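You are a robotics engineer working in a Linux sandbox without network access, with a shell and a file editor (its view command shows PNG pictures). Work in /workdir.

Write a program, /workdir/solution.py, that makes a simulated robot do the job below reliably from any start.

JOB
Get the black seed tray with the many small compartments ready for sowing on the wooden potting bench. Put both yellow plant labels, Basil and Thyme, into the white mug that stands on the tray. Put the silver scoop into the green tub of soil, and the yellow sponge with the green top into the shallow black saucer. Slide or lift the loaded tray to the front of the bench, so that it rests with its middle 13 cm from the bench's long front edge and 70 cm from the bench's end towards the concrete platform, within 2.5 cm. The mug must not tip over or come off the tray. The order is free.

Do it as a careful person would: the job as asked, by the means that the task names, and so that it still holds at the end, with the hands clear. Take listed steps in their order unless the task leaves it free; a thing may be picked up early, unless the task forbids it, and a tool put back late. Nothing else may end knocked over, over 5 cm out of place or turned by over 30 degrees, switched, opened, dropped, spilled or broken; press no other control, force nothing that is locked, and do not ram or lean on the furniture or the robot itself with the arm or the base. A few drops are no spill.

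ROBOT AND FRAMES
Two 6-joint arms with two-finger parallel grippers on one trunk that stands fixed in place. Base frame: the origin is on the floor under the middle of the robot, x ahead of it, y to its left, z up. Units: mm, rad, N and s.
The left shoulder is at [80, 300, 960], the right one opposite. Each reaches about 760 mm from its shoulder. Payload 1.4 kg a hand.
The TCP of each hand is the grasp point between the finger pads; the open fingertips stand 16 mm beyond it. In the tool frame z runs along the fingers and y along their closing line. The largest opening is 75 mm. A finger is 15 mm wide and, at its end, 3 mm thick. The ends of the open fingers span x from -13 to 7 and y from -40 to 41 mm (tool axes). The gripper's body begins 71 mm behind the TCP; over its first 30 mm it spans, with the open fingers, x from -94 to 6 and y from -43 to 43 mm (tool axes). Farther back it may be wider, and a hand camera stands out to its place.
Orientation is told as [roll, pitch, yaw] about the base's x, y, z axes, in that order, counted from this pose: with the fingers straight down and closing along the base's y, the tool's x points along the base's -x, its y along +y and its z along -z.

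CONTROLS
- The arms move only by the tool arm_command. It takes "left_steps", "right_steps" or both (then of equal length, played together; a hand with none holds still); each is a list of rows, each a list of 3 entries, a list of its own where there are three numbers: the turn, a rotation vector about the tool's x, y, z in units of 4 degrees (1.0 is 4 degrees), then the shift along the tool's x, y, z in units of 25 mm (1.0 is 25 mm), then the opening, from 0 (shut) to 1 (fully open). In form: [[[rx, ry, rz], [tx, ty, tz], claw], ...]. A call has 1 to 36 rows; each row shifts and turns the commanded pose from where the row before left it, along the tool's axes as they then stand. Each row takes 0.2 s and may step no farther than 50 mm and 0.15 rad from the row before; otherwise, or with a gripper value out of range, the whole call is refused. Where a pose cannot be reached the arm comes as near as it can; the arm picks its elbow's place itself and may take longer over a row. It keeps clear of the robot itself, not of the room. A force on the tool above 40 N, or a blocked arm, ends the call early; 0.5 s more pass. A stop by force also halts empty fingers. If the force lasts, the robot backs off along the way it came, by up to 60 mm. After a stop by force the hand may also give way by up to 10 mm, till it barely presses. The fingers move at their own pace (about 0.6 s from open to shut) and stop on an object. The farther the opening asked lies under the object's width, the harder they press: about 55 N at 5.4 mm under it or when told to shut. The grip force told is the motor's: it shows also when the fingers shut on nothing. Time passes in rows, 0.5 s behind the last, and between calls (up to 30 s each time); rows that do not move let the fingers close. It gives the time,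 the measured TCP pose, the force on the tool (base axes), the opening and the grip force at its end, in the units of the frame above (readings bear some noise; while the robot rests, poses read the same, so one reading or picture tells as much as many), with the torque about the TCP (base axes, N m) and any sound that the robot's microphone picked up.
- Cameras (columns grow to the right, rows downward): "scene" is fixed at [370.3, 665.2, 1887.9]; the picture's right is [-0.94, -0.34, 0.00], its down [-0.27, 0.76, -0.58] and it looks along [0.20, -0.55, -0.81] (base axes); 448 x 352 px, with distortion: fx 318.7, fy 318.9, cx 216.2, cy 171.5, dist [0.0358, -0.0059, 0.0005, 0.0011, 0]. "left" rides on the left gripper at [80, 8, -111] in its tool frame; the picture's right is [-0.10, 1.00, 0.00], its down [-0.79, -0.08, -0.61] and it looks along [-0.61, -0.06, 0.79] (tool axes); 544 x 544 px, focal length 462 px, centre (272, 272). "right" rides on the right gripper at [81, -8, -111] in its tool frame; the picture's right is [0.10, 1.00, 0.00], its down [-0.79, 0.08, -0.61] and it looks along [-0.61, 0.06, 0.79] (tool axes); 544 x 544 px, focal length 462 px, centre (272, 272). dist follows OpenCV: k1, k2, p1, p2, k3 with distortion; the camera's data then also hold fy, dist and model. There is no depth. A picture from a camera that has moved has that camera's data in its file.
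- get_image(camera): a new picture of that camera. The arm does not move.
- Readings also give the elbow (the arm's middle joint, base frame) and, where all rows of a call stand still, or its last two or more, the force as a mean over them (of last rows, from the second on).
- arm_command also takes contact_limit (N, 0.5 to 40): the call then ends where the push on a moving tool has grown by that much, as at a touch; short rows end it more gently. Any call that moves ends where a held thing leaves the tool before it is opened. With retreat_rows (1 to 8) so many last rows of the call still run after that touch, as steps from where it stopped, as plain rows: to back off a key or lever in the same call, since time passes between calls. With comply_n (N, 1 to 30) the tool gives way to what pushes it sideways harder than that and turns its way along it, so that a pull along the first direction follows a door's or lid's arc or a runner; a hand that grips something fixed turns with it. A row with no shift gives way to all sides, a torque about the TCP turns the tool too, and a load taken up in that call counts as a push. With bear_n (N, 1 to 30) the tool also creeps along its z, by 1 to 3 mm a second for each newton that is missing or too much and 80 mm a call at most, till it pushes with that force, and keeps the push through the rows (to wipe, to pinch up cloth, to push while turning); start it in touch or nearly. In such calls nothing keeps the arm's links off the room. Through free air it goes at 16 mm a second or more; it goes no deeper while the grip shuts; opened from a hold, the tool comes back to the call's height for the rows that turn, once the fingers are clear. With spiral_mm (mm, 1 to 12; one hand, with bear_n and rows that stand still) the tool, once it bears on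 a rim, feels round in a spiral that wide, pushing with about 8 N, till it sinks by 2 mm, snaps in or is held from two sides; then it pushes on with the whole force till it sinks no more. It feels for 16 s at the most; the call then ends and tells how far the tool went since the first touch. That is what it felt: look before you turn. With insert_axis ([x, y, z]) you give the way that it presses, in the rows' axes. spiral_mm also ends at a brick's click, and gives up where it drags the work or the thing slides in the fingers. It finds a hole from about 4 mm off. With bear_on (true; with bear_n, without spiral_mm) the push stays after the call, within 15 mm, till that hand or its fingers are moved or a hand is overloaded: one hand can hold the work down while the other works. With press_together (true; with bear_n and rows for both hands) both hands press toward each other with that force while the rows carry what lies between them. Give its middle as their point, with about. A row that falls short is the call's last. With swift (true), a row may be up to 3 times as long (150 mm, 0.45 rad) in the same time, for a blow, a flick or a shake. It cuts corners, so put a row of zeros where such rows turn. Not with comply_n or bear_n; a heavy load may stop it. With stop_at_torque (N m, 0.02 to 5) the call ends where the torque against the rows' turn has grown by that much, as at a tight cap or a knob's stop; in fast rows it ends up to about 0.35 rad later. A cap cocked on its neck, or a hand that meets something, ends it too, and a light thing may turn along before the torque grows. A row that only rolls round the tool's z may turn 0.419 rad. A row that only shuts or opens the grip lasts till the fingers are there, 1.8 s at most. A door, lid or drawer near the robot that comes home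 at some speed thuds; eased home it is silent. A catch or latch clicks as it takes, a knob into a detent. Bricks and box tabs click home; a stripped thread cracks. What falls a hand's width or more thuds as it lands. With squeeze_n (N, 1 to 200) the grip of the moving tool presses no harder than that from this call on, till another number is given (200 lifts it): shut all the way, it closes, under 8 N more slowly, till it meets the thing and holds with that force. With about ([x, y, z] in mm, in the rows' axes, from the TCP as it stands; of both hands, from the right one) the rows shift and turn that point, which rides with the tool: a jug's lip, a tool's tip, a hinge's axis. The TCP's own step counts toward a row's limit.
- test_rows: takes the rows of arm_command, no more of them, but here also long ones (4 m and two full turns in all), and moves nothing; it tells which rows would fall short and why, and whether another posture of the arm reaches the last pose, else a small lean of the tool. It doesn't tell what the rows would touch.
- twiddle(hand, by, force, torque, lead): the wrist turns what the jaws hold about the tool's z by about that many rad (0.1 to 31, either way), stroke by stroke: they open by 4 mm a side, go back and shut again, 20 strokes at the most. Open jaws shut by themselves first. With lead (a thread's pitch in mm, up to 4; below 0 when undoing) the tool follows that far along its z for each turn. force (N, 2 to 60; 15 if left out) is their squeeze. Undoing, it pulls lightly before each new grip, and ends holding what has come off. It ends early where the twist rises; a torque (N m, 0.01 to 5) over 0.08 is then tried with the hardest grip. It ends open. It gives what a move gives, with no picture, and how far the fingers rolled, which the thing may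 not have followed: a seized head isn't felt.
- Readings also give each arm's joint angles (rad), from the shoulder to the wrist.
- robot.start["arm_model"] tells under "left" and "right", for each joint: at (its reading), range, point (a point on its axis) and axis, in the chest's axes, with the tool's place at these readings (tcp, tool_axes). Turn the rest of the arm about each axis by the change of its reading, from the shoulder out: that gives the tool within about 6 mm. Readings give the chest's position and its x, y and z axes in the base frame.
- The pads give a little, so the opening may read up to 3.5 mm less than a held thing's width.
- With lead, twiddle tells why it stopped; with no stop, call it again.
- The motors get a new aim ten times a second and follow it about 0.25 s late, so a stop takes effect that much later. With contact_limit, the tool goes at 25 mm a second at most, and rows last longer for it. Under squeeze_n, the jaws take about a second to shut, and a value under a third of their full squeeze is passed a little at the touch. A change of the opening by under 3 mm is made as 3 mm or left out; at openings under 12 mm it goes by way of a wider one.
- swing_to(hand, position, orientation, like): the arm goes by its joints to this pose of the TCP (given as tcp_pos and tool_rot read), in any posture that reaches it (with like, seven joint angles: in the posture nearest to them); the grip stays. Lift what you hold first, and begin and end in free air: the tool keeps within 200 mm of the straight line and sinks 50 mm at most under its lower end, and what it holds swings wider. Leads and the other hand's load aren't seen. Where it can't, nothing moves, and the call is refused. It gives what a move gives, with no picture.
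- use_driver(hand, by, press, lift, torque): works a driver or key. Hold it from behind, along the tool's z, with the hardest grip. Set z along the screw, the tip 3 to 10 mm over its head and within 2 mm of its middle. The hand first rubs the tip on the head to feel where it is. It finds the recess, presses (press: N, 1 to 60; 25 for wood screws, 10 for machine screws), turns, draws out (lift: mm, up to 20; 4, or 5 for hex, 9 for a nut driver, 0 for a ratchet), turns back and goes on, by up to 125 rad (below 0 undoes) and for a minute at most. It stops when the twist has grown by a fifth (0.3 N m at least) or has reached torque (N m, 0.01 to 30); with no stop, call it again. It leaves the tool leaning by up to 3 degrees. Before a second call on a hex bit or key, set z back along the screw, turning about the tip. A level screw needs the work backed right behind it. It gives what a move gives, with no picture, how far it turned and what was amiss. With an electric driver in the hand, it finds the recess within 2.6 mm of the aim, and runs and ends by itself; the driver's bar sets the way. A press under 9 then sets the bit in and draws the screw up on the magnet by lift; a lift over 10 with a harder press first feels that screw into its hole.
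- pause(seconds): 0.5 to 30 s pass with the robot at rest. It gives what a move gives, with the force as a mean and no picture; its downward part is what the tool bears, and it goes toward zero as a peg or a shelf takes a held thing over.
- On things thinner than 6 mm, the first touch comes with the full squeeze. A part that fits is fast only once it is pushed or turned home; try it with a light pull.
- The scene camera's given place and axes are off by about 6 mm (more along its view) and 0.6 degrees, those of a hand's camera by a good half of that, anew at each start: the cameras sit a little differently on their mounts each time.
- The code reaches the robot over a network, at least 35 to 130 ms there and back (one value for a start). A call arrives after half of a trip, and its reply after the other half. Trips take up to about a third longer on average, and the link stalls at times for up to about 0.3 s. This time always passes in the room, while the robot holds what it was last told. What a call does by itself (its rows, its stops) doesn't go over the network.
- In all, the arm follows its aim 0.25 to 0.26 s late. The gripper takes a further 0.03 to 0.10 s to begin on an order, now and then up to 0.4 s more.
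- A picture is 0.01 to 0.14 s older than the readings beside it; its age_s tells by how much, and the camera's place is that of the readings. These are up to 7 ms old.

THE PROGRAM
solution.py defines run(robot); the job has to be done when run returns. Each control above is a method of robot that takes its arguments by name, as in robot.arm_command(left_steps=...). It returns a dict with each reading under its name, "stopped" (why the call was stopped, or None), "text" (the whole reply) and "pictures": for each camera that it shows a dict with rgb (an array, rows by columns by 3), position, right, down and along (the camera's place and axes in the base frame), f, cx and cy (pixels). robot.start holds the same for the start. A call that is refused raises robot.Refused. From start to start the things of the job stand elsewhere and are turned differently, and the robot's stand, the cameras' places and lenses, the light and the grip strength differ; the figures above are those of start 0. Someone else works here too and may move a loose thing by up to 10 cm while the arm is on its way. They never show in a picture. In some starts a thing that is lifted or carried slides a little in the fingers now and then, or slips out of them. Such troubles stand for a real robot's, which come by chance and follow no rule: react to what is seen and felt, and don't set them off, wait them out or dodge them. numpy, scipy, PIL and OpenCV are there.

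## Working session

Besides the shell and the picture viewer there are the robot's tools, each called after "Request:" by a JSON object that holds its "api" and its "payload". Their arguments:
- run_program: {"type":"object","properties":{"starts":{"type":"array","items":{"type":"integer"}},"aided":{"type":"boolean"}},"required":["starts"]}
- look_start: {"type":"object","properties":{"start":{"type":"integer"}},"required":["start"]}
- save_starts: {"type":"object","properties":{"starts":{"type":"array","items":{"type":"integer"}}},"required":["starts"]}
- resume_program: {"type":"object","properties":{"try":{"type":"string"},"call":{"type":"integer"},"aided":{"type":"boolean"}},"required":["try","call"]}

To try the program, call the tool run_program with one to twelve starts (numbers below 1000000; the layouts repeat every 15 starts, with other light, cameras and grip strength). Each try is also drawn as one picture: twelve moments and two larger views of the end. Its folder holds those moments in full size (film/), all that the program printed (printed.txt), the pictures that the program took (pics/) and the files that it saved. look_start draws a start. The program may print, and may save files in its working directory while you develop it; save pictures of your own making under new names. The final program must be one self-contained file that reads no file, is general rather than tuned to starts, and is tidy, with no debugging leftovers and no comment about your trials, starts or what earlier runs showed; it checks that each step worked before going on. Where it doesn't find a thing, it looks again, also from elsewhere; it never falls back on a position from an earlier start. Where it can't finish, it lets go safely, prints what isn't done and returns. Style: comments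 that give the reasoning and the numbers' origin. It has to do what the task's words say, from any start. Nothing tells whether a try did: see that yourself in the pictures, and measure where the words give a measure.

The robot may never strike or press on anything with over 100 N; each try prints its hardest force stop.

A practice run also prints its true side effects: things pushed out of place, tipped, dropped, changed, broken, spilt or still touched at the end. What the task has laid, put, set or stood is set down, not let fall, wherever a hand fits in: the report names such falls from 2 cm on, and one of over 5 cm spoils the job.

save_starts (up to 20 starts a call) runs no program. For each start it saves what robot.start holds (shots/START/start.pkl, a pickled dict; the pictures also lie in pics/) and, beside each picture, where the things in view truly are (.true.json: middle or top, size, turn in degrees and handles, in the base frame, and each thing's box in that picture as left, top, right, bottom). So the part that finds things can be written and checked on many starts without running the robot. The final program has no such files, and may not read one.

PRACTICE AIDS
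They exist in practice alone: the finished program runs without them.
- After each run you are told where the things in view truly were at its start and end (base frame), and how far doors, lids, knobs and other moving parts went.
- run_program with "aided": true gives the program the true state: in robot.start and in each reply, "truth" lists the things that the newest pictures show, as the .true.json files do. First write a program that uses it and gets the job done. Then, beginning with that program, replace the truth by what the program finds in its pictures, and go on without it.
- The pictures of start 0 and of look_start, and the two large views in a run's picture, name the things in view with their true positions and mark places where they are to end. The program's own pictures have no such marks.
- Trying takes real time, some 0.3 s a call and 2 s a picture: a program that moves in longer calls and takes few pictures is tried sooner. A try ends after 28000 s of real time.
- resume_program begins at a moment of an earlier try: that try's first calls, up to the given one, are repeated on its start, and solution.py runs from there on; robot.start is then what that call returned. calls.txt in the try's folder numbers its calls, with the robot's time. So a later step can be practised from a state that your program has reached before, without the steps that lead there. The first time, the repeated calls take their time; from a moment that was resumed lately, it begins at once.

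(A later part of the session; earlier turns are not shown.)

View /workdir/dev/m1.png

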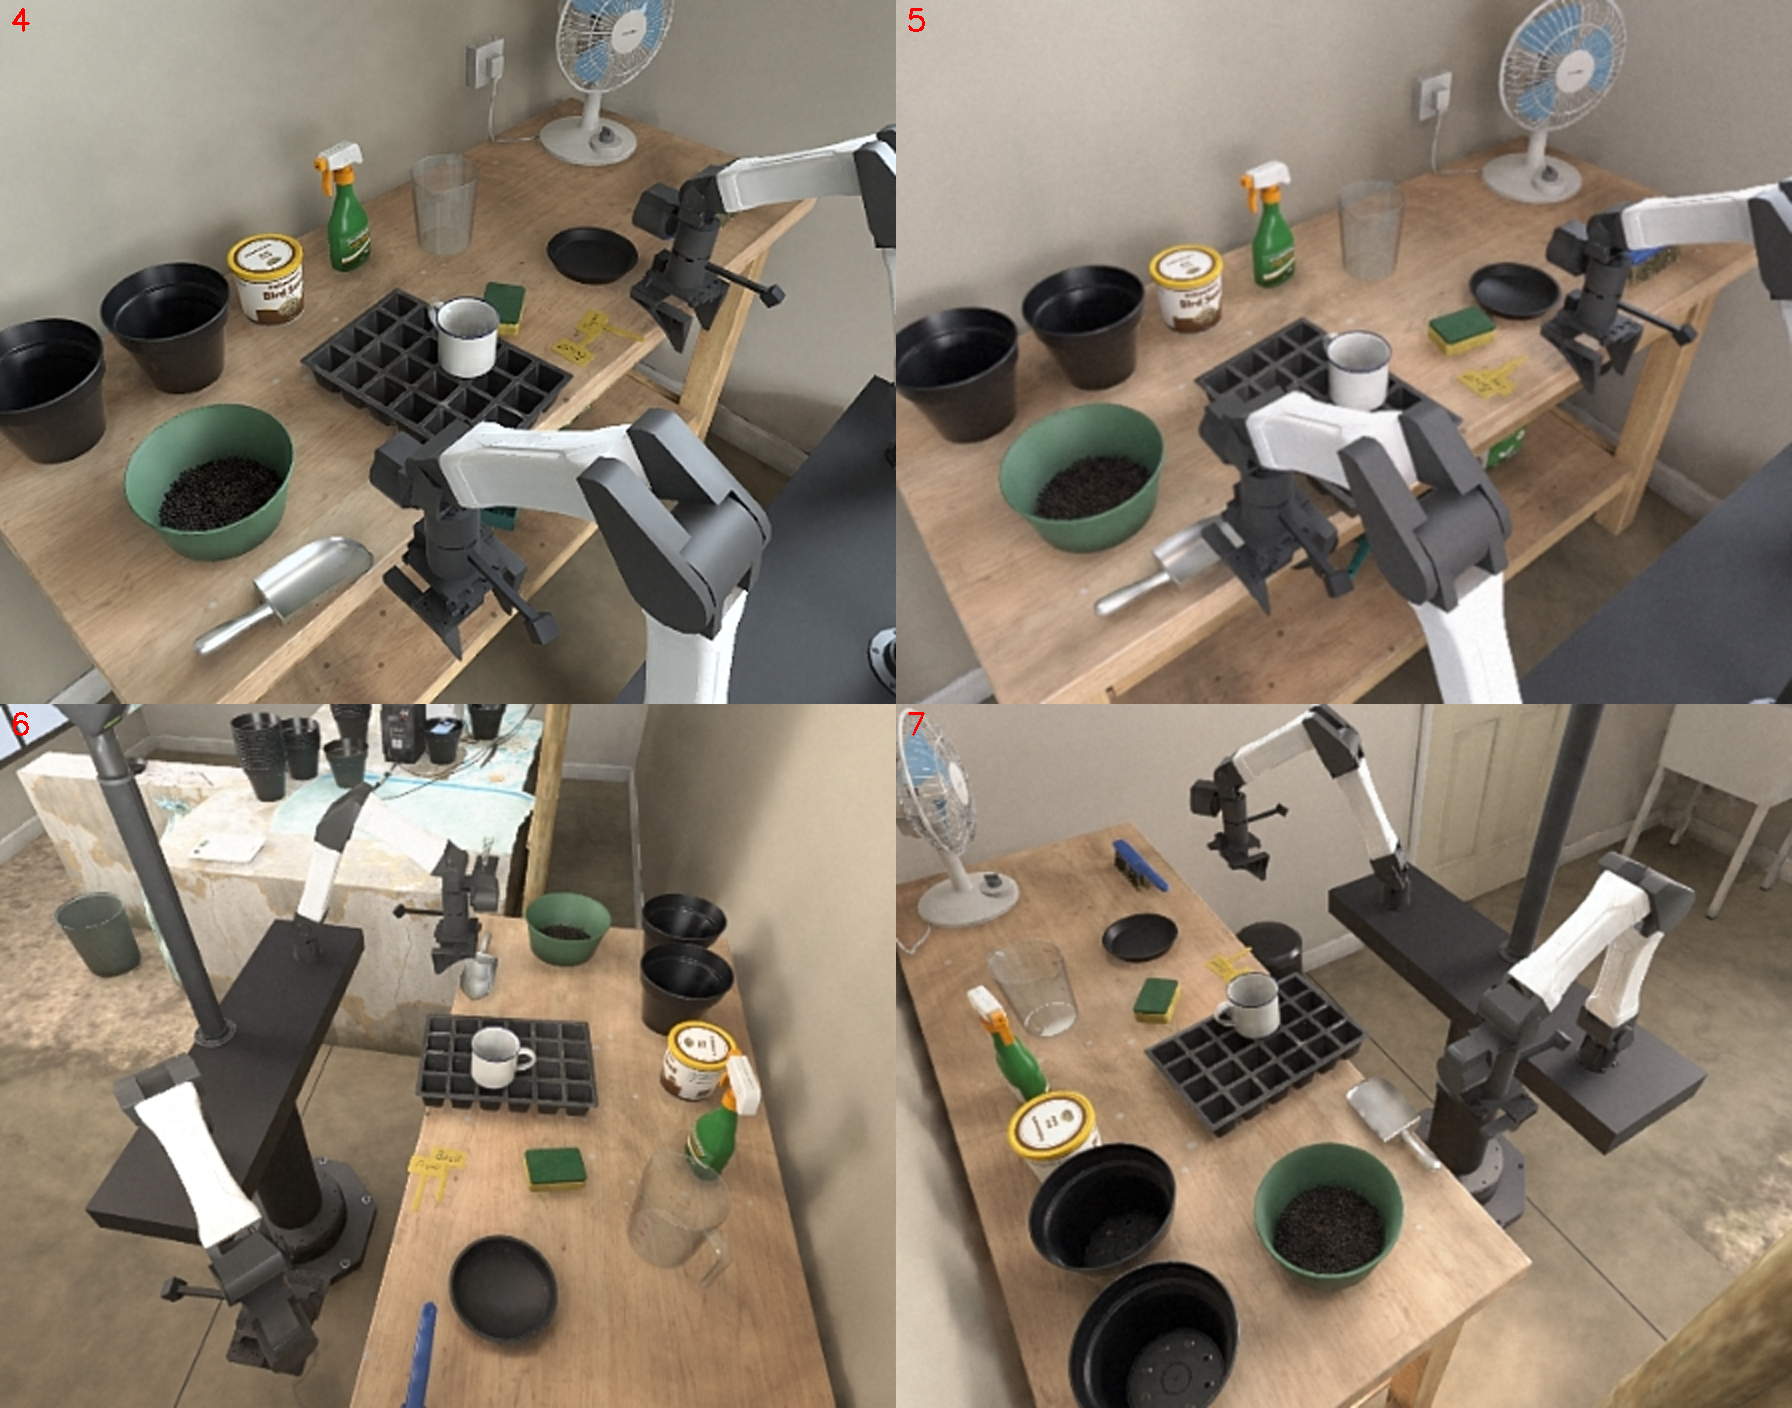

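```bash
cd /workdir; cat > dev/kin.py <<'EOF'
import numpy as np, pickle
from scipy.spatial.transform import Rotation as Rot
DOWN=np.diag([-1.,1.,-1.])
def rotvec(v):
    v=np.asarray(v,float); a=np.linalg.norm(v)
    if a<1e-12: return np.eye(3)
    x,y,z=v/a; K=np.array([[0,-z,y],[z,0,-x],[-y,x,0]])
    return np.eye(3)+np.sin(a)*K+(1-np.cos(a))*K@K
def logrot(R): return Rot.from_matrix(R).as_rotvec()
def from_rpy(r): return Rot.from_euler('xyz',r).as_matrix()@DOWN
def to_rpy(R): return Rot.from_matrix(R@DOWN).as_euler('xyz')
class Chain:
    def __init__(s,m,chest):
        s.idx=[0,1,3,4,5,6]
        s.at=np.array(m['at'])[s.idx]; s.rng=np.array(m['range'])[s.idx]
        s.pt=np.array(m['point'])[s.idx]+chest; ax=np.array(m['axis'])[s.idx]; s.ax=ax/np.linalg.norm(ax,axis=1)[:,None]
        s.tcp=np.array(m['tcp'])+chest
        s.R=Rot.from_matrix(np.array(m['tool_axes']).T).as_matrix()
    def fk(s,q,full=False):
        R=np.eye(3); t=np.zeros(3); P=[];A=[]
        for p,a,d in zip(s.pt,s.ax,q-s.at):
            P.append(R@p+t); A.append(R@a)
            Q=rotvec(a*d); t=t+R@(p-Q@p); R=R@Q
        if full: return R@s.tcp+t,R@s.R,np.array(P),np.array(A)
        return R@s.tcp+t,R@s.R
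    def ik(s,p,R,q=None,margin=0.05):
        q=s.at.copy() if q is None else q.copy()
        for i in range(60):
            p0,R0,P,A=s.fk(q,True)
            e=np.r_[p-p0,200*logrot(R@R0.T)]
            if np.linalg.norm(e)<0.3: return q
            J=np.vstack([np.cross(A,p0-P).T,200*A.T])
            d=np.linalg.solve(J.T@J+100*np.eye(6),J.T@e)
            d*=min(1,0.4/np.abs(d).max())
            q=np.clip(q+d,s.rng[:,0]+margin,s.rng[:,1]-margin)
        return None
def pose(yaw,tilt,roll=0):
    return Rot.from_euler('ZYX',[yaw,-tilt,roll],degrees=True).as_matrix()@DOWN
if __name__=='__main__':
    d=pickle.load(open('shots/0/start.pkl','rb'))
    c=Chain(d['arm_model']['right'],np.array(d['chest position']))
    print(c.R, from_rpy(d['right_tool_rot']))
    for name,p in [('label',(510,-170,897)),('label far',(562,-170,897)),('label',(476,-294,897)),('sponge',(623,-177,900)),('sponge far',(706,-110,900)),('saucer',(713,-425,910)),('tray',(480,50,925)),('mug',(645,85,1030)),('mug',(580,-66,1030))]:
        print(name,p)
        for yaw in range(-150,181,30):
            s=''
            for tilt in range(-90,91,10):
                q=c.ik(np.array(p,float),pose(yaw,tilt))
                s+=' .  ' if q is None else '%3d '%tilt
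            print('  yaw %4d'%yaw,s)
EOF
python3 dev/kin.py
```

```text
[[-0.99999576 -0.00164446  0.00240387]
 [-0.0016555   0.99998806 -0.00459801]
 [-0.00239628 -0.00460197 -0.99998654]] [[-0.999996   -0.00198997  0.00200997]
 [-0.00199999  0.99998552 -0.00499597]
 [-0.002      -0.00499997 -0.9999855 ]]
label (510, -170, 897)
  yaw -150  .   .   .   .   .   .   .   .   .   .   .   .   .   .   .   .   .   .   .  
  yaw -120  .   .   .   .   .   .   .   .   .   .   .   .   .   .   .   .   .   .   .  
  yaw  -90  .  -80 -70 -60 -50 -40 -30 -20 -10   0  10  .   .   .   .   .   .   .   .  
  yaw  -60  .   .   .   .   .   .   .   .   .    0  10  20  30  40  50  60  70  .   .  
  yaw  -30  .   .   .   .   .   .   .   .   .   .   10  20  30  40  50  60  70  80  90 
  yaw    0  .   .   .   .   .   .   .   .   .   .   10  20  30  40  50  60  70  80  .  
  yaw   30  .   .   .   .   .   .   .   .   .   .   10  20  30  40  50  60  70  80  .  
  yaw   60  .   .   .   .   .   .   .   .   .   .   10  20  30  40  50  60  70  80  90 
  yaw   90  .   .   .   .   .   .   .   .   .    0  10  20  30  40  50  60  70  80  .  
  yaw  120  .   .  -70 -60 -50 -40 -30 -20 -10   0  10  .   .   .   .   .   .   .   .  
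  yaw  150  .   .   .   .   .   .   .   .   .   .   .   .   .   .   .   .   .   .   .  
  yaw  180  .   .   .   .   .   .   .   .   .   .   .   .   .   .   .   .   .   .   .  
label far (562, -170, 897)
  yaw -150  .   .   .   .   .   .   .   .   .   .   .   .   .   .   .   .   .   .   .  
  yaw -120  .   .   .   .   .   .   .   .   .   .   .   .   .   .   .   .   .   .   .  
  yaw  -90  .   .  -70  .  -50 -40 -30 -20  .   .   .   .   .   .   .   .   .   .   .  
  yaw  -60  .   .   .   .   .   .   .   .   .   .   .   .   30  40  50  60  70  80  .  
  yaw  -30  .   .   .   .   .   .   .   .   .   .   .   20  30  40  50  60  70  80  90 
  yaw    0  .   .   .   .   .   .   .   .   .   .   .   20  30  40  50  60  70  80  90 
  yaw   30  .   .   .   .   .   .   .   .   .   .   .   20  30  40  50  60  70  80  90 
  yaw   60  .   .   .   .   .   .   .   .   .   .   .   20  30  40  50  60  70  80  90 
  yaw   90  .   .   .   .   .   .   .   .   .   .   .   .   30  40  50  60  70  .   .  
  yaw  120  .  -80 -70  .  -50 -40 -30 -20 -10  .   .   .   .   .   .   .   .   .   .  
  yaw  150  .   .   .   .   .   .   .   .   .   .   .   .   .   .   .   .   .   .   .  
  yaw  180  .   .   .   .   .   .   .   .   .   .   .   .   .   .   .   .   .   .   .  
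label (476, -294, 897)
  yaw -150  .   .   .   .   .   .   .   .   .   .   .   .   .   .   .   .   .   .   .  
  yaw -120  .   .  -70 -60 -50 -40 -30 -20 -10  .   .   .   .   .   .   .   .   .   .  
  yaw  -90  .   .   .   .  -50 -40 -30 -20 -10   0  10  20  30  40  50  .   .   .   .  
  yaw  -60  .   .   .   .   .   .   .   .  -10   0  10  20  30  40  50  60  70  80  90 
  yaw  -30  .   .   .   .   .   .   .   .   .    0  10  20  30  40  50  60  70  80  .  
  yaw    0  .   .   .   .   .   .   .   .   .    0  10  20  30  40  50  60  70  80  .  
  yaw   30  .   .   .   .   .   .   .   .   .    0  10  20  30  40  50  60  70  80  .  
  yaw   60  .   .   .   .   .   .   .   .  -10   0  10  20  30  40  50  60  70  80  90 
  yaw   90  .   .   .   .  -50 -40 -30 -20 -10   0  10  20  30  40  50  .   .   .   .  
  yaw  120  .   .  -70 -60 -50 -40 -30 -20 -10   0  .   .   .   .   .   .   .   .   .  
  yaw  150  .   .   .   .   .   .   .   .   .   .   .   .   .   .   .   .   .   .   .  
  yaw  180  .   .   .   .   .   .   .   .   .   .   .   .   .   .   .   .   .   .   .  
sponge (623, -177, 900)
  yaw -150  .   .   .   .   .   .   .   .   .   .   .   .   .   .   .   .   .   .   .  
  yaw -120  .   .   .   .   .   .   .   .   .   .   .   .   .   .   .   .   .   .   .  
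  yaw  -90  .   .   .   .   .   .   .   .   .   .   .   .   .   .   .   .   .   .   .  
  yaw  -60  .   .   .   .   .   .   .   .   .   .   .   .   .   .   .   .   .   .   .  
  yaw  -30  .   .   .   .   .   .   .   .   .   .   .   .   .   40  50  60  70  80  90 
  yaw    0  .   .   .   .   .   .   .   .   .   .   .   .   30  40  50  60  70  80  90 
  yaw   30  .   .   .   .   .   .   .   .   .   .   .   .   30  40  50  60  70  80  90 
  yaw   60  .   .   .   .   .   .   .   .   .   .   .   .   .   40  50  60  70  80  90 
  yaw   90  .   .   .   .   .   .   .   .   .   .   .   .   .   .   .   .   .   .   .  
  yaw  120  .   .   .   .   .   .   .   .   .   .   .   .   .   .   .   .   .   .   .  
  yaw  150  .   .   .   .   .   .   .   .   .   .   .   .   .   .   .   .   .   .   .  
  yaw  180  .   .   .   .   .   .   .   .   .   .   .   .   .   .   .   .   .   .   .  
sponge far (706, -110, 900)
  yaw -150  .   .   .   .   .   .   .   .   .   .   .   .   .   .   .   .   .   .   .  
  yaw -120  .   .   .   .   .   .   .   .   .   .   .   .   .   .   .   .   .   .   .  
  yaw  -90  .   .   .   .   .   .   .   .   .   .   .   .   .   .   .   .   .   .   .  
  yaw  -60  .   .   .   .   .   .   .   .   .   .   .   .   .   .   .   .   .   .   .  
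  yaw  -30  .   .   .   .   .   .   .   .   .   .   .   .   .   .   .   .   70  80  90 
  yaw    0  .   .   .   .   .   .   .   .   .   .   .   .   .   .   .   60  70  80  90 
  yaw   30  .   .   .   .   .   .   .   .   .   .   .   .   .   .   .   60  70  80  90 
  yaw   60  .   .   .   .   .   .   .   .   .   .   .   .   .   .   .   .   70  80  90 
  yaw   90  .   .   .   .   .   .   .   .   .   .   .   .   .   .   .   .   .   .   .  
  yaw  120  .   .   .   .   .   .   .   .   .   .   .   .   .   .   .   .   .   .   .  
  yaw  150  .   .   .   .   .   .   .   .   .   .   .   .   .   .   .   .   .   .   .  
  yaw  180  .   .   .   .   .   .   .   .   .   .   .   .   .   .   .   .   .   .   .  
saucer (713, -425, 910)
  yaw -150  .   .   .   .   .   .   .   .   .   .   .   .   .   .   .   .   .   .   .  
  yaw -120  .   .   .   .   .   .   .   .   .   .   .   .   .   .   .   .   .   .   .  
  yaw  -90  .   .   .   .   .   .   .   .   .   .   .   .   .   .   .   .   .   .   .  
  yaw  -60  .   .   .   .   .   .   .   .   .   .   .   .   .   .   .   .   70  80  90 
  yaw  -30  .   .   .   .   .   .   .   .   .   .   .   .   .   .   50  60  70  80  90 
  yaw    0  .   .   .   .   .   .   .   .   .   .   .   .   .   .   50  60  70  80  90 
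  yaw   30  .   .   .   .   .   .   .   .   .   .   .   .   .   .   .   60  70  80  90 
  yaw   60  .   .   .   .   .   .   .   .   .   .   .   .   .   .   .   .   .   .   .  
  yaw   90  .   .   .   .   .   .   .   .   .   .   .   .   .   .   .   .   .   .   .  
  yaw  120  .   .   .   .   .   .   .   .   .   .   .   .   .   .   .   .   .   .   .  
  yaw  150  .   .   .   .   .   .   .   .   .   .   .   .   .   .   .   .   .   .   .  
  yaw  180  .   .   .   .   .   .   .   .   .   .   .   .   .   .   .   .   .   .   .  
tray (480, 50, 925)
  yaw -150  .   .   .   .   .   .   .   .   .   .   .   .   .   .   .   .   .   .   .  
  yaw -120  .   .   .   .   .   .   .   .   .   .   .   .   .   .   .   .   .   .   .  
  yaw  -90  .   .   .   .   .   .   .   .   .   .   .   .   .   .   .   .   .   .   .  
  yaw  -60  .   .   .   .   .   .   .   .   .   .   .   .   .   .   .   .   .   .   .  
  yaw  -30  .   .   .   .   .   .   .   .   .   .   .   .   .   .   .   60  70  80  .  
  yaw    0  .   .   .   .   .   .   .   .   .   .   .   .   30  40  50  60  70  80  90 
  yaw   30  .   .   .   .   .   .   .   .   .   .   .   .   30  40  50  60  70  80  90 
  yaw   60  .   .   .   .   .   .   .   .   .   .   .   .   30  40  50  60  70  80  90 
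  yaw   90  .   .   .   .   .   .   .   .   .   .   .   .   30  40  50  60  70  80  90 
  yaw  120  .   .   .   .   .   .   .   .   .   .   .   .   .   .   .   .   .   .   .  
  yaw  150  .  -80 -70 -60 -50 -40  .   .   .   .   .   .   .   .   .   .   .   .   .  
  yaw  180  .   .   .   .   .   .   .   .   .   .   .   .   .   .   .   .   .   .   .  
mug (645, 85, 1030)
  yaw -150  .   .   .   .   .   .   .   .   .   .   .   .   .   .   .   .   .   .   .  
  yaw -120  .   .   .   .   .   .   .   .   .   .   .   .   .   .   .   .   .   .   .  
  yaw  -90  .   .   .   .   .   .   .   .   .   .   .   .   .   .   .   .   .   .   .  
  yaw  -60  .   .   .   .   .   .   .   .   .   .   .   .   .   .   .   .   .   .   .  
  yaw  -30  .   .   .   .   .   .   .   .   .   .   .   .   .   .   .   .   .   .   .  
  yaw    0  .   .   .   .   .   .   .   .   .   .   .   .   .   .   .   .   .   80  90 
  yaw   30  .   .   .   .   .   .   .   .   .   .   .   .   .   .   .   .   70  80  90 
  yaw   60  .   .   .   .   .   .   .   .   .   .   .   .   .   .   .   .   .   80  90 
  yaw   90  .   .   .   .   .   .   .   .   .   .   .   .   .   .   .   .   .   .   .  
  yaw  120  .   .   .   .   .   .   .   .   .   .   .   .   .   .   .   .   .   .   .  
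  yaw  150  .   .   .   .   .   .   .   .   .   .   .   .   .   .   .   .   .   .   .  
  yaw  180  .   .   .   .   .   .   .   .   .   .   .   .   .   .   .   .   .   .   .  
mug (580, -66, 1030)
  yaw -150  .   .   .   .   .   .   .   .   .   .   .   .   .   .   .   .   .   .   .  
  yaw -120  .   .   .   .   .   .   .   .   .   .   .   .   .   .   .   .   .   .   .  
  yaw  -90  .   .   .   .   .   .   .   .   .   .   .   .   .   .   .   .   .   .   .  
  yaw  -60  .   .   .   .   .   .   .   .   .   .   .   .   .   .   .   .   .   .   .  
  yaw  -30  .   .   .   .   .   .   .   .   .   .   .   .   .   .   .   60  70  80  90 
  yaw    0  .   .   .   .   .   .   .   .   .   .   .   .   .   .   50  60  70  80  90 
  yaw   30  .   .   .   .   .   .   .   .   .   .   .   .   .   40  50  60  70  80  90 
  yaw   60  .   .   .   .   .   .   .   .   .   .   .   .   .   .   50  60  70  80  90 
  yaw   90  .   .   .   .   .   .   .   .   .   .   .   .   .   .   .   .   .   80  90 
  yaw  120  .   .   .   .   .   .   .   .   .   .   .   .   .   .   .   .   .   .   .  
  yaw  150  .   .   .   .   .   .   .   .   .   .   .   .   .   .   .   .   .   .   .  
  yaw  180  .   .   .   .   .   .   .   .   .   .   .   .   .   .   .   .   .   .   .  
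```

```bash
cd /workdir; cat > dev/base0.py <<'EOF'
import numpy as np, pickle, time, os
from scipy.spatial.transform import Rotation as Rot
DOWN=np.diag([-1.,1.,-1.])
def rotvec(v):
    v=np.asarray(v,float); a=np.linalg.norm(v)
    if a<1e-12: return np.eye(3)
    x,y,z=v/a; K=np.array([[0,-z,y],[z,0,-x],[-y,x,0]])
    return np.eye(3)+np.sin(a)*K+(1-np.cos(a))*K@K
def logrot(R): return Rot.from_matrix(R).as_rotvec()
def from_rpy(r): return Rot.from_euler('xyz',r).as_matrix()@DOWN
def pose(yaw,tilt,roll=0):
    return Rot.from_euler('ZYX',[yaw,-tilt,roll],degrees=True).as_matrix()@DOWN
def spin(R,deg): return R@rotvec([0,0,np.radians(deg)])
class Hand:
    def __init__(s,robot,side,log):
        s.r=robot; s.side=side; s.log=log; s.last=robot.start
        s.p,s.R=s.read(); s.claw=1.0
    def read(s): return np.array(s.last[s.side+'_tcp_pos'],float),from_rpy(s.last[s.side+'_tool_rot'])
    def go(s,p,R,claw=None,step=30,still=1,**kw):
        p=np.array(p,float)
        if claw is not None: s.claw=claw
        w=logrot(s.R.T@R); n=int(max(1,np.ceil(np.linalg.norm(p-s.p)/step),np.ceil(np.linalg.norm(w)/0.11)))
        rows=[];Rk=s.R
        for k in range(n):
            rows.append([list(np.degrees(w/n)/4),list(Rk.T@(p-s.p)/n/25),s.claw]); Rk=Rk@rotvec(w/n)
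        rows+=[[[0,0,0],[0,0,0],s.claw]]*still
        s.last=s.r.arm_command(**{s.side+'_steps':rows},**kw)
        s.p,s.R=p,R
        pm,Rm=s.read()
        print(s.side,'t',s.last['time_s'],'aim',p.round(1),'err',(pm-p).round(1),np.degrees(logrot(Rm@R.T)).round(2),'F',s.last[s.side+'_contact_force'],'open',s.last[s.side+'_opening'],s.last['stopped'],list(s.last.get('pictures',{})))
        s.log.append((s.side,p,R,s.last))
        return s.last
    def look(s,cam=None):
        r=s.r.get_image(camera=cam or s.side); s.log.append((s.side,s.p,s.R,r)); return r
EOF
cat dev/base0.py > solution.py; cat >> solution.py <<'EOF'
def run(robot):
    print(os.getcwd(), os.path.exists('/workdir/dev/kin.py'))
    log=[]
    L=Hand(robot,'left',log); R=Hand(robot,'right',log)
    r=R.go([400,-300,1000],pose(0,0)); print(r['text'])
    L.go([400,300,1000],pose(0,0))
    r=R.look(); print(r['text'])
    for p,y,t in [((440,-280,1050),0,15),((450,-200,1060),15,20),((450,-200,980),15,10),((470,-100,1100),30,25),((470,-380,1060),-10,25),((500,-190,960),90,0),((500,-190,960),0,10),((500,-190,960),-90,0),((500,-190,960),-90,-30),((440,-280,1050),0,15)]:
        R.go(p,pose(y,t))
    R.go((440,-280,1050),pose(0,15),claw=0,still=5)
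    R.go((440,-280,1050),pose(0,15),claw=0.3,still=5)
    for p,y,t in [((440,300,1050),0,15),((450,200,1060),-15,20),((450,100,1100),-15,20),((450,450,1060),15,20),((420,520,1060),30,10),((440,300,1050),0,15)]:
        L.go(p,pose(y,t))
    L.go((380,200,1100),pose(-90,50))
    R.go((400,-130,1120),pose(0,0))
    L.look()
    L.look('scene')
    pickle.dump((robot.start,log),open('log.pkl','wb'))
EOF
```

```text
(no output)
```

Request:
{"api": "run_program", "payload": {"starts": [0], "aided": true}}

```text
start 0: the program ran to its end; ended at 50 s after 25 calls; force stops 0; side effects: none; picture: runs/003_start0/film.png
truly, at the start (base frame, mm): plant label middle [510.0, -170.0, 883.0], turned 0.0 degrees; enamel mug middle [601.0, 26.0, 970.0], turned 0.0 degrees; plant label middle [495.0, -239.0, 881.0], turned 7.0 degrees; soil scoop middle [495.0, 390.0, 901.0], turned 90.0 degrees; green soil tub middle [683.0, 428.0, 926.0], turned -93.0 degrees; sponge middle [623.0, -177.0, 896.0]; black pot saucer middle [658.0, -400.0, 892.0], turned -89.0 degrees; seed tray middle [606.0, 71.0, 905.0], turned 6.0 degrees; potting bench top top [760.0, -130.0, 880.0], turned -90.0 degrees; hand brush middle [540.0, -550.0, 919.0], turned -88.0 degrees; left potting bench drawer middle [680.0, 193.0, 741.0], slid to 0.0 (shut 0.0, open 385.0); right potting bench drawer middle [680.0, -452.0, 741.0], slid to -0.0 (shut 0.0, open 385.0)
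truly, at the end (base frame, mm): plant label middle [510.0, -170.0, 883.0], turned 0.0 degrees; enamel mug middle [601.0, 26.0, 970.0], turned 0.0 degrees; plant label middle [495.0, -239.0, 881.0], turned 7.0 degrees; soil scoop middle [495.0, 390.0, 901.0], turned 90.0 degrees; green soil tub middle [683.0, 428.0, 926.0], turned -93.0 degrees; sponge middle [623.0, -177.0, 896.0]; black pot saucer middle [658.0, -400.0, 892.0], turned -89.0 degrees; seed tray middle [606.0, 71.0, 905.0], turned 6.0 degrees; potting bench top top [760.0, -130.0, 880.0], turned -90.0 degrees; hand brush middle [540.0, -550.0, 919.0], turned -88.0 degrees; right potting bench drawer middle [680.0, -452.0, 741.0], slid to -0.0 (shut 0.0, open 385.0)
truly, parts that move: left potting bench drawer slides from 0 (shut) to 385 (open) mm: 0 at the start, 0 to 0 on the way, 0 at the end; right potting bench drawer slides from 0 (shut) to 385 (open) mm: -0 at the start, -0 to -0 on the way, -0 at the end
0, 0.0], [0.0, 0.0, 1.0]]
left t 3.2 aim [ 400.  300. 1000.] err [ 0.  -0.3  1.3] [ 0.28 -0.4  -0.51] F [-4.6, -0.5, -1.9] open 75.0 None []
taken
right t 4.8 aim [ 440. -280. 1050.] err [-0.9 -2.5 -4.6] [0.17 1.02 0.04] F [3.8, 0.2, 1.3] open 75.0 None []
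right t 6.2 aim [ 450. -200. 1060.] err [-3.6 -0.7  1.3] [-0.07  0.28 -0.5 ] F [-1.8, -0.6, -1.4] open 75.0 None []
right t 7.6 aim [ 450. -200.  980.] err [-0.7  0.6  3.7] [ 0.29 -0.66 -0.08] F [-4.1, -0.7, -1.0] open 75.0 None []
right t 9.2 aim [ 470. -100. 1100.] err [ -5.4 -29.6 -31.3] [-1.53  2.91 -4.67] F [-6.7, -3.1, -4.8] open 75.0 None []
right t 12.0 aim [ 470. -380. 1060.] err [-31.6 -27.4 -24. ] [-1.46  3.36 -4.15] F [-3.4, 1.4, -0.6] open 75.0 None []
right t 16.2 aim [ 500. -190.  960.] err [-23.7 -33.  -29.7] [-0.96  3.25 -4.6 ] F [-3.9, -1.6, -0.1] open 75.0 None []
right t 20.0 aim [ 500. -190.  960.] err [-23.2 -32.  -38.6] [-1.35  4.37 -3.64] F [3.6, 0.7, 1.2] open 75.0 None []
right t 24.2 aim [ 500. -190.  960.] err [-23.5 -33.7 -38.9] [-1.76  4.07 -3.74] F [-5.0, -0.2, -2.5] open 75.0 None []
right t 26.0 aim [ 500. -190.  960.] err [-22.1 -33.4 -33.6] [-1.68  3.5  -4.19] F [-4.9, 1.7, -1.1] open 75.0 None []
right t 30.0 aim [ 440. -280. 1050.] err [-23.1 -27.4 -29.3] [-1.31  3.94 -4.52] F [5.3, -0.3, 2.5] open 75.0 None []
right t 32.2 aim [ 440. -280. 1050.] err [-23.2 -27.6 -29.8] [-1.32  3.82 -4.35] F [5.0, -1.0, 1.9] open 0.0 None []
right t 34.2 aim [ 440. -280. 1050.] err [-22.7 -27.6 -29.8] [-1.32  3.76 -4.29] F [3.8, 0.1, 1.4] open 22.0 None []
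left t 35.6 aim [ 440.  300. 1050.] err [-0.3 -0.7 -5.2] [ 0.17  0.96 -0.07] F [3.5, -0.8, 0.6] open 75.0 None []
left t 37.2 aim [ 450.  200. 1060.] err [-1.6  0.7  3.6] [-0.04 -0.16  0.27] F [0.9, 0.3, 2.1] open 75.0 None []
left t 38.2 aim [ 450.  100. 1100.] err [ -1.   56.6 -21.4] [-0.5  -0.81 -0.34] F [-5.8, 2.6, -5.4] open 75.0 None []
left t 41.5 aim [ 450.  450. 1060.] err [ -0.7  55.9 -20.1] [ 0.44 -0.59  0.4 ] F [-7.5, -5.8, -4.4] open 75.0 None []
left t 42.5 aim [ 420.  520. 1060.] err [ 20.9   6.8 -21.4] [  3.09  -7.33 -10.34] F [-6.1, -3.8, -4.1] open 75.0 None []
left t 44.9 aim [ 440.  300. 1050.] err [-17.6   6.7 -38.3] [  2.45  -5.9  -10.14] F [4.8, 0.4, 2.1] open 75.0 None []
left t 48.7 aim [ 380.  200. 1100.] err [-33.7  25.3 -51.5] [ 5.29 -5.53 -3.37] F [-0.7, 0.9, 0.6] open 75.0 None []
right t 49.8 aim [ 400. -130. 1120.] err [   8.7 -135.2  -79.4] [-1.46 -8.04 -3.8 ] F [-4.8, -1.8, -5.0] open 22.0 None []
```

```bash
cd /workdir/runs/003_start0; ls . pics film; head -30 printed.txt | cut -c1-300; cat calls.txt | cut -c1-200; python3 -c "
import pickle
s,l=pickle.load(open('log.pkl','rb'))
print(l[2][3].keys()); print(l[6][3]['text'][:1500]); print(l[6][3].keys())
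"
```

```text
.:
calls.txt
film
film.png
log.pkl
pics
printed.txt
solution.py

film:
00_0s.png
01_6s.png
02_12s.png
03_20s.png
04_26s.png
05_32s.png
06_32s.png
07_38s.png
08_45s.png
09_50s.png
10_50s.png
11_50s.png

pics:
000_left.json
000_left.png
000_right.json
000_right.png
000_scene.json
000_scene.png
003_right.json
003_right.png
031_left.json
031_left.png
033_scene.json
033_scene.png
/workdir/runs/003_start0 True
right t 1.6 aim [ 400. -300. 1000.] err [-0.6 -1.8 -0.7] [-0.29 -0.23  0.11] F [-3.7, 0.1, -4.0] open 75.0 None []
time_s: 1.6
left_tcp_pos: [397.9, 299.2, 885.3]
left_tool_rot: [0.007, -0.004, -0.012]
left_contact_force: [0.1, 0.1, -0.1]
left_wrist_torque: [-0.04, -0.01, -0.04]
left_opening: 75.0
left_grip_force: 0.2
left_joint angles: [0.005, 0.466, 0.0, 1.627, 1.045, 1.578, -0.005]
left_elbow: [198.9, 299.0, 1196.0]
right_tcp_pos: [399.4, -301.8, 999.3]
right_tool_rot: [-0.005, -0.004, 0.002]
right_contact_force: [-3.7, 0.1, -4.0]
right_wrist_torque: [0.0, -0.03, 0.01]
right_opening: 75.0
right_grip_force: 0.1
right_joint angles: [-0.002, 0.447, 0.0, 1.199, 1.494, 1.576, -0.005]
right_elbow: [194.0, -299.9, 1198.1]
right joints allow a turn about the tool's z of: [2.094, -2.094]
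chest position: [0.1, 0.0, 960.0]
chest axes: [[1.0, 0.0, 0.0], [0.0, 1.0, 0.0], [0.0, 0.0, 1.0]]
left t 3.2 aim [ 400.  300. 1000.] err [ 0.  -0.3  1.3] [ 0.28 -0.4  -0.51] F [-4.6, -0.5, -1.9] open 75.0 None []
taken
right t 4.8 aim [ 440. -280. 1050.] err [-0.9 -2.5 -4.6] [0.17 1.02 0.04] F [3.8, 0.2, 1.3] open 75.0 None []
right t 6.2 aim [ 450. -200. 1060.] err [-3.6 -0.7  1.3] [-0.07  0.28 -0.5 ] F [-1.8, -0.6, -1.4] open 75.0 None []
right t 7.6 aim [ 450. -200.  980.] err [-0.7  0.6  3.7] [ 0.29 -0.66 -0.08] F [-4.1, -0.7, -1.0] open 75.0 None []
right t 9.2 aim [ 470. -100. 1100.] err [ -5.4 -29.6 -31.3] [-1.53  2.91 -4.67] F [-6.7, -3.1, -4.8] open 75.0 None []
right t 12.0 aim [ 470. -380. 1060.] err [-31.6 -27.4 -24. ] [-1.46  3.36 -4.15] F [-3.4, 1.4, -0.6] open 75.0 None []
right t 16.2 aim [ 500. -190.  960.] err [-23.7 -33.  -29.7] [-0.96  3.25 -4.6 ] F [-3.9, -1.6, -0.1] open 75.0 None []
1 1.6 s arm_command
2 3.2 s arm_command
3 3.3 s get_image
4 4.8 s arm_command
5 6.2 s arm_command
6 7.6 s arm_command
7 9.2 s arm_command
8 12.0 s arm_command
9 16.2 s arm_command
10 20.0 s arm_command
11 24.2 s arm_command
12 26.0 s arm_command
13 30.0 s arm_command
14 32.2 s arm_command
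15 34.2 s arm_command
16 35.6 s arm_command
17 37.2 s arm_command
18 38.2 s arm_command
19 41.5 s arm_command
20 42.5 s arm_command
21 44.9 s arm_command
22 48.7 s arm_command
23 49.8 s arm_command
24 49.9 s get_image
25 50.0 s get_image
dict_keys(['stopped', 'text', 'taken', 'truth', 'pictures'])
time_s: 9.2
left_tcp_pos: [400.2, 299.6, 1001.3]
left_tool_rot: [0.005, -0.007, -0.009]
left_contact_force: [-2.8, -0.9, -1.0]
left_wrist_torque: [0.03, -0.06, -0.02]
left_opening: 75.0
left_grip_force: 0.0
left_joint angles: [0.005, 0.447, 0.0, 1.189, 1.497, 1.576, -0.003]
left_elbow: [194.1, 298.9, 1198.2]
right_tcp_pos: [464.6, -129.6, 1068.7]
right_tool_rot: [0.0, -0.379, 0.442]
right_contact_force: [-6.7, -3.1, -4.8]
right_wrist_torque: [0.06, -0.12, -0.01]
right_opening: 75.0
right_grip_force: 0.0
right_joint angles: [0.396, 0.651, 0.0, 0.579, 1.532, 1.553, -0.042]
right_elbow: [226.1, -229.9, 1170.2]
right hand out of reach, approached as far as the arm can: row 5 (row 5: joint 4 at its end (1 is at the shoulder); short by 19.0 mm and 0.035 rad)
right joints allow a turn about the tool's z of: [2.094, -2.094]
chest position: [0.1, 0.0, 960.0]
chest axes: [[1.0, 0.0, 0.0], [0.0, 1.0, 0.0], [0.0, 0.0, 1.0]]
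dict_keys(['stopped', 'text', 'time_s', 'left_tcp_pos', 'left_tool_rot', 'left_contact_force', 'left_wrist_torque', 'left_opening', 'left_grip_force', 'left_joint angles', 'left_elbow', 'right_tcp_pos', 'right_tool_rot', 'right_contact_force', 'right_wrist_torque', 'right_opening', 'right_grip_force', 'right_joint angles', 'right_elbow', 'right hand out of reach, approached as far as the arm can', "right joints allow a turn about the tool's z of", 'chest position', 'chest axes', 'truth', 'pictures'])
```

View /workdir/runs/003_start0/film.png

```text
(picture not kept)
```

```bash
cd /workdir; cat > dev/base1.py <<'EOF'
import numpy as np, pickle, time, os
from scipy.spatial.transform import Rotation as Rot
DOWN=np.diag([-1.,1.,-1.])
def rotvec(v): return Rot.from_rotvec(v).as_matrix()
def logrot(R): return Rot.from_matrix(R).as_rotvec()
def from_rpy(r): return Rot.from_euler('xyz',r).as_matrix()@DOWN
def pose(yaw,tilt,roll=0):
    return Rot.from_euler('ZYX',[yaw,-tilt,roll],degrees=True).as_matrix()@DOWN
def spin(R,deg): return R@rotvec([0,0,np.radians(deg)])
UP,FORE,BEND,L5=264.0,252.2,0.2403,73.8
WRIST=np.array([-44.1,0,-166.7])
LIM=np.array([[-2.5,2.5],[-1.536,2.059],[0.24,3.054],[-1.536,1.536],[-1.536,1.536],[-2.059,2.059]])
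def fk(side,q):
    base=np.array([60,300 if side=='left' else -300,960.])
    az,a,e,w,lat,roll=q
    Z=rotvec([0,0,az]); d=lambda t: Z@np.array([np.sin(t),0,np.cos(t)])
    W=base+20*d(np.pi/2)+UP*d(a)+FORE*d(a+e-BEND)+L5*d(a+e+w)
    R=Z@rotvec([0,a+e+w,0])@rotvec([lat,0,0])@rotvec([0,0,roll])
    return W-R@WRIST,R
def ik(side,p,R):
    base=np.array([60,300 if side=='left' else -300,960.])
    W=np.asarray(p,float)+R@WRIST-base
    az=np.arctan2(W[1],W[0]); M=rotvec([0,0,-az])@R
    lat=np.arcsin(-M[1,2]); pitch=np.arctan2(M[0,2],M[2,2])%(2*np.pi); roll=np.arctan2(M[1,0],M[1,1])
    r=np.hypot(W[0],W[1])-20-L5*np.sin(pitch); h=W[2]-L5*np.cos(pitch)
    c=(r*r+h*h-UP**2-FORE**2)/(2*UP*FORE)
    if abs(c)>1: return None
    b=np.arccos(c); a=np.arctan2(r,h)-np.arctan2(FORE*np.sin(b),UP+FORE*np.cos(b))
    q=np.array([az,a,b+BEND,pitch-a-b-BEND,lat,roll])
    return q if np.all(q>LIM[:,0]+0.02) and np.all(q<LIM[:,1]-0.02) else None
class Hand:
    def __init__(s,robot,side,log):
        s.r=robot; s.side=side; s.log=log; s.last=robot.start
        s.p,s.R=s.read(); s.claw=1.0
    def read(s): return np.array(s.last[s.side+'_tcp_pos'],float),from_rpy(s.last[s.side+'_tool_rot'])
    def go(s,p,R,claw=None,step=30,still=1,joint=False,quiet=False,**kw):
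        p=np.array(p,float)
        if claw is not None: s.claw=claw
        if ik(s.side,p,R) is None: print('UNREACHABLE',p); return None
        w=logrot(s.R.T@R); n=int(max(1,np.ceil(np.linalg.norm(p-s.p)/step),np.ceil(np.linalg.norm(w)/0.11)))
        path=[(s.p+(p-s.p)*k/n,s.R@rotvec(w*k/n)) for k in range(1,n+1)]
        if joint or any(ik(s.side,*x) is None for x in path):
            q0,q1=ik(s.side,s.p,s.R),ik(s.side,p,R); n=int(n*1.4+1)
            path=[fk(s.side,q0+(q1-q0)*k/n) for k in range(1,n+1)]
        rows=[];pk,Rk=s.p,s.R
        for pn,Rn in path:
            rows.append([list(np.degrees(logrot(Rk.T@Rn))/4),list(Rk.T@(pn-pk)/25),s.claw]); pk,Rk=pn,Rn
        rows+=[[[0,0,0],[0,0,0],s.claw]]*still
        for i in range(0,len(rows),36): s.last=s.r.arm_command(**{s.side+'_steps':rows[i:i+36]},**kw)
        s.p,s.R=p,R
        pm,Rm=s.read()
        if not quiet: print(s.side,'t',s.last['time_s'],'aim',p.round(1),'err',(pm-p).round(1),np.degrees(logrot(Rm@R.T)).round(2),'F',s.last[s.side+'_contact_force'],'T',s.last[s.side+'_wrist_torque'],'open',s.last[s.side+'_opening'],s.last[s.side+'_grip_force'],s.last['stopped'],[v for k,v in s.last.items() if 'reach' in k])
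        return s.last
    def look(s,cam=None):
        r=s.r.get_image(camera=cam or s.side); s.log.append(dict(side=s.side,cam=cam or s.side,p=s.p,R=s.R,read=s.last,pic=r['pictures'][cam or s.side],truth=r.get('truth'))); return r['pictures'][cam or s.side]
EOF
cat > dev/t1.py <<'EOF'
from base1 import *
s,l=pickle.load(open('../runs/003_start0/log.pkl','rb'))
for side,p,R,r in l:
    if side+'_tcp_pos' not in r: continue
    q=np.array(r[side+'_joint angles'])[[0,1,3,4,5,6]]
    sg=-1 if side=='left' else 1
    q=np.array([sg*q[0],q[1],q[2],q[3],sg*(q[4]-np.pi/2),sg*q[5]])
    pp,RR=fk(side,q); q2=ik(side,r[side+'_tcp_pos'],from_rpy(r[side+'_tool_rot']))
    print(side,(pp-r[side+'_tcp_pos']).round(1),logrot(RR@from_rpy(r[side+'_tool_rot']).T).round(3),q.round(2),None if q2 is None else (q2-q).round(3))
for x in (300,350,400,450,500,550):
  for z in (1000,1050,1100,1150,1200,1250): print(x,z,[t for t in range(-20,91,5) if ik('right',(x,-300,z),pose(0,t)) is not None][:1],end=' | ')
  print()
EOF
cd dev; python3 t1.py
```

```text
right [-0.2  0.  -0.4] [-0.     0.002  0.001] [-0.    0.45  1.2   1.49  0.01 -0.  ] [-0.    -0.001 -0.    -0.001 -0.     0.001]
left [ 0.2  0.3 -0.4] [ 0.    -0.001  0.003] [-0.    0.45  1.19  1.5  -0.01  0.  ] [-0.001 -0.    -0.001  0.002  0.     0.002]
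right [-0.4 -0.1 -0.6] [ 0.001  0.    -0.001] [0.04 0.42 1.04 1.44 0.01 0.04] [ 0.001  0.003 -0.006  0.003  0.001 -0.001]
right [-0.  -0.   0.2] [ 0.001 -0.     0.   ] [ 0.25  0.42  0.97  1.4  -0.   -0.  ] [ 0.     0.     0.    -0.     0.001  0.001]
right [-0.1  0.3 -0.2] [-0.     0.     0.002] [ 0.25  0.52  1.13  1.3  -0.   -0.01] [-0.001 -0.    -0.     0.     0.     0.001]
right [-0. -0.  0.] [ 0.001 -0.    -0.   ] [ 0.4   0.65  0.58  1.53 -0.02 -0.04] None
right [-0.4 -0.3 -0.4] [-0.     0.001 -0.001] [-0.26  0.31  1.25  1.2   0.03 -0.03] [ 0.001  0.    -0.002 -0.    -0.001 -0.   ]
right [-0.1 -0.4 -0.1] [ 0.    -0.001 -0.001] [ 0.28  0.74  1.    1.45 -0.   -1.21] [ 0.001  0.002 -0.004  0.003 -0.     0.   ]
right [-0.4 -0.  -0.5] [-0.001  0.001  0.002] [0.18 0.71 1.08 1.26 0.05 0.24] [-0.     0.    -0.002  0.001 -0.     0.002]
right [0.4 0.1 0.1] [-0.    -0.002 -0.   ] [0.09 0.65 1.18 1.38 0.02 1.72] [-0.     0.     0.     0.001 -0.    -0.   ]
right [-0.3  0.1 -0.2] [-0.002  0.    -0.001] [-0.1   0.63  1.37  1.22 -0.49  1.54] [-0.001  0.002 -0.003  0.002 -0.002 -0.002]
right [-0.2  0.5 -0.2] [0.002 0.001 0.001] [-0.01  0.34  1.24  1.36  0.04  0.06] [-0.001 -0.    -0.    -0.001  0.002  0.   ]
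right [-0.2  0.6 -0.1] [0.001 0.002 0.001] [-0.01  0.34  1.25  1.36  0.04  0.06] [-0.001 -0.     0.    -0.001  0.001 -0.   ]
right [ 0.2  0.5 -0.1] [ 0.001 -0.001  0.   ] [-0.01  0.34  1.25  1.36  0.04  0.06] [-0.001  0.001 -0.001  0.002  0.001 -0.001]
left [-0.3  0.1 -0.2] [ 0.     0.    -0.001] [-0.    0.42  1.04  1.44 -0.   -0.  ] [-0.     0.001 -0.003  0.001 -0.    -0.001]
left [ 0.  -0.4 -0. ] [-0.001 -0.003  0.001] [-0.25  0.43  0.96  1.4   0.    0.  ] [ 0.001  0.003 -0.005  0.005  0.001  0.002]
left [-0.3 -0.1 -0.5] [0.002 0.002 0.   ] [-0.36  0.54  0.72  1.52 -0.03 -0.08] None
left [ 0.4 -0.7 -0.1] [-0.    -0.001 -0.   ] [0.49 0.59 0.82 1.39 0.07 0.21] [ 0.002  0.002 -0.003  0.003 -0.     0.001]
left [ 0.1 -0.2 -0.2] [-0.002 -0.     0.001] [0.54 0.7  0.62 1.52 0.07 0.19] [ 0.    -0.001  0.    -0.    -0.001  0.002]
left [ 0.1 -0.3 -0.3] [0.001 0.    0.001] [0.   0.18 1.5  1.09 0.01 0.18] [ 0.001 -0.    -0.001  0.001  0.001  0.001]
left [ 0.  -0.4 -0.2] [-0.     0.    -0.001] [0.04 0.04 1.58 1.53 0.78 1.72] None
right [-0.5 -0.2  0.1] [ 0.001  0.    -0.001] [0.1  0.4  1.09 1.52 0.04 0.16] None
300 1000 [-5] | 300 1050 [10] | 300 1100 [20] | 300 1150 [30] | 300 1200 [45] | 300 1250 [55] | 
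350 1000 [0] | 350 1050 [10] | 350 1100 [20] | 350 1150 [30] | 350 1200 [40] | 350 1250 [50] | 
400 1000 [0] | 400 1050 [10] | 400 1100 [20] | 400 1150 [30] | 400 1200 [40] | 400 1250 [50] | 
450 1000 [5] | 450 1050 [15] | 450 1100 [25] | 450 1150 [35] | 450 1200 [45] | 450 1250 [55] | 
500 1000 [15] | 500 1050 [20] | 500 1100 [30] | 500 1150 [40] | 500 1200 [50] | 500 1250 [60] | 
550 1000 [20] | 550 1050 [30] | 550 1100 [40] | 550 1150 [45] | 550 1200 [55] | 550 1250 [65] | 
```

```bash
cd /workdir; cat dev/base1.py > solution.py; cat >> solution.py <<'EOF'
def run(robot):
    log=[]
    L=Hand(robot,'left',log); R=Hand(robot,'right',log)
    R.go([400,-300,990],pose(0,0)); L.go([400,300,990],pose(0,0))
    for p,y,t in [((440,-280,1050),0,15),((450,-200,1050),15,18),((500,-200,1100),15,30),((480,-120,1070),25,27),((470,-380,1060),-10,22),((470,-200,980),15,10),((500,-190,960),90,0),((500,-190,940),90,20),((500,-190,940),45,20),((500,-190,940),0,20),((500,-190,940),-45,20),((500,-190,950),-90,0),((500,-190,950),-90,-30),((500,-200,1000),0,20),((600,-220,990),10,45),((440,-280,1050),0,15)]:
        if R.go(p,pose(y,t)): R.look()
    R.go((440,-280,1050),pose(0,15),claw=0,still=5); R.look()
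    R.go((440,-280,1050),pose(0,15),claw=0.3,still=5); R.look()
    R.go((440,-280,1050),pose(0,15),claw=1,still=5)
    for p,y,t in [((440,300,1050),0,15),((450,200,1060),-15,20),((460,100,1080),-25,27),((520,150,1100),-25,32),((450,430,1050),15,20),((430,520,1050),30,22),((520,380,1080),10,30),((440,300,1050),0,15)]:
        if L.go(p,pose(y,t)): L.look()
    L.go((380,200,1150),pose(-90,75),joint=True)
    R.go((400,-130,1160),pose(0,35))
    L.look()
    R.go((400,-130,1200),spin(pose(0,45),90))
    L.look()
    L.look('scene')
    pickle.dump((robot.start,log),open('log.pkl','wb'))
EOF
```

```text
(no output)
```

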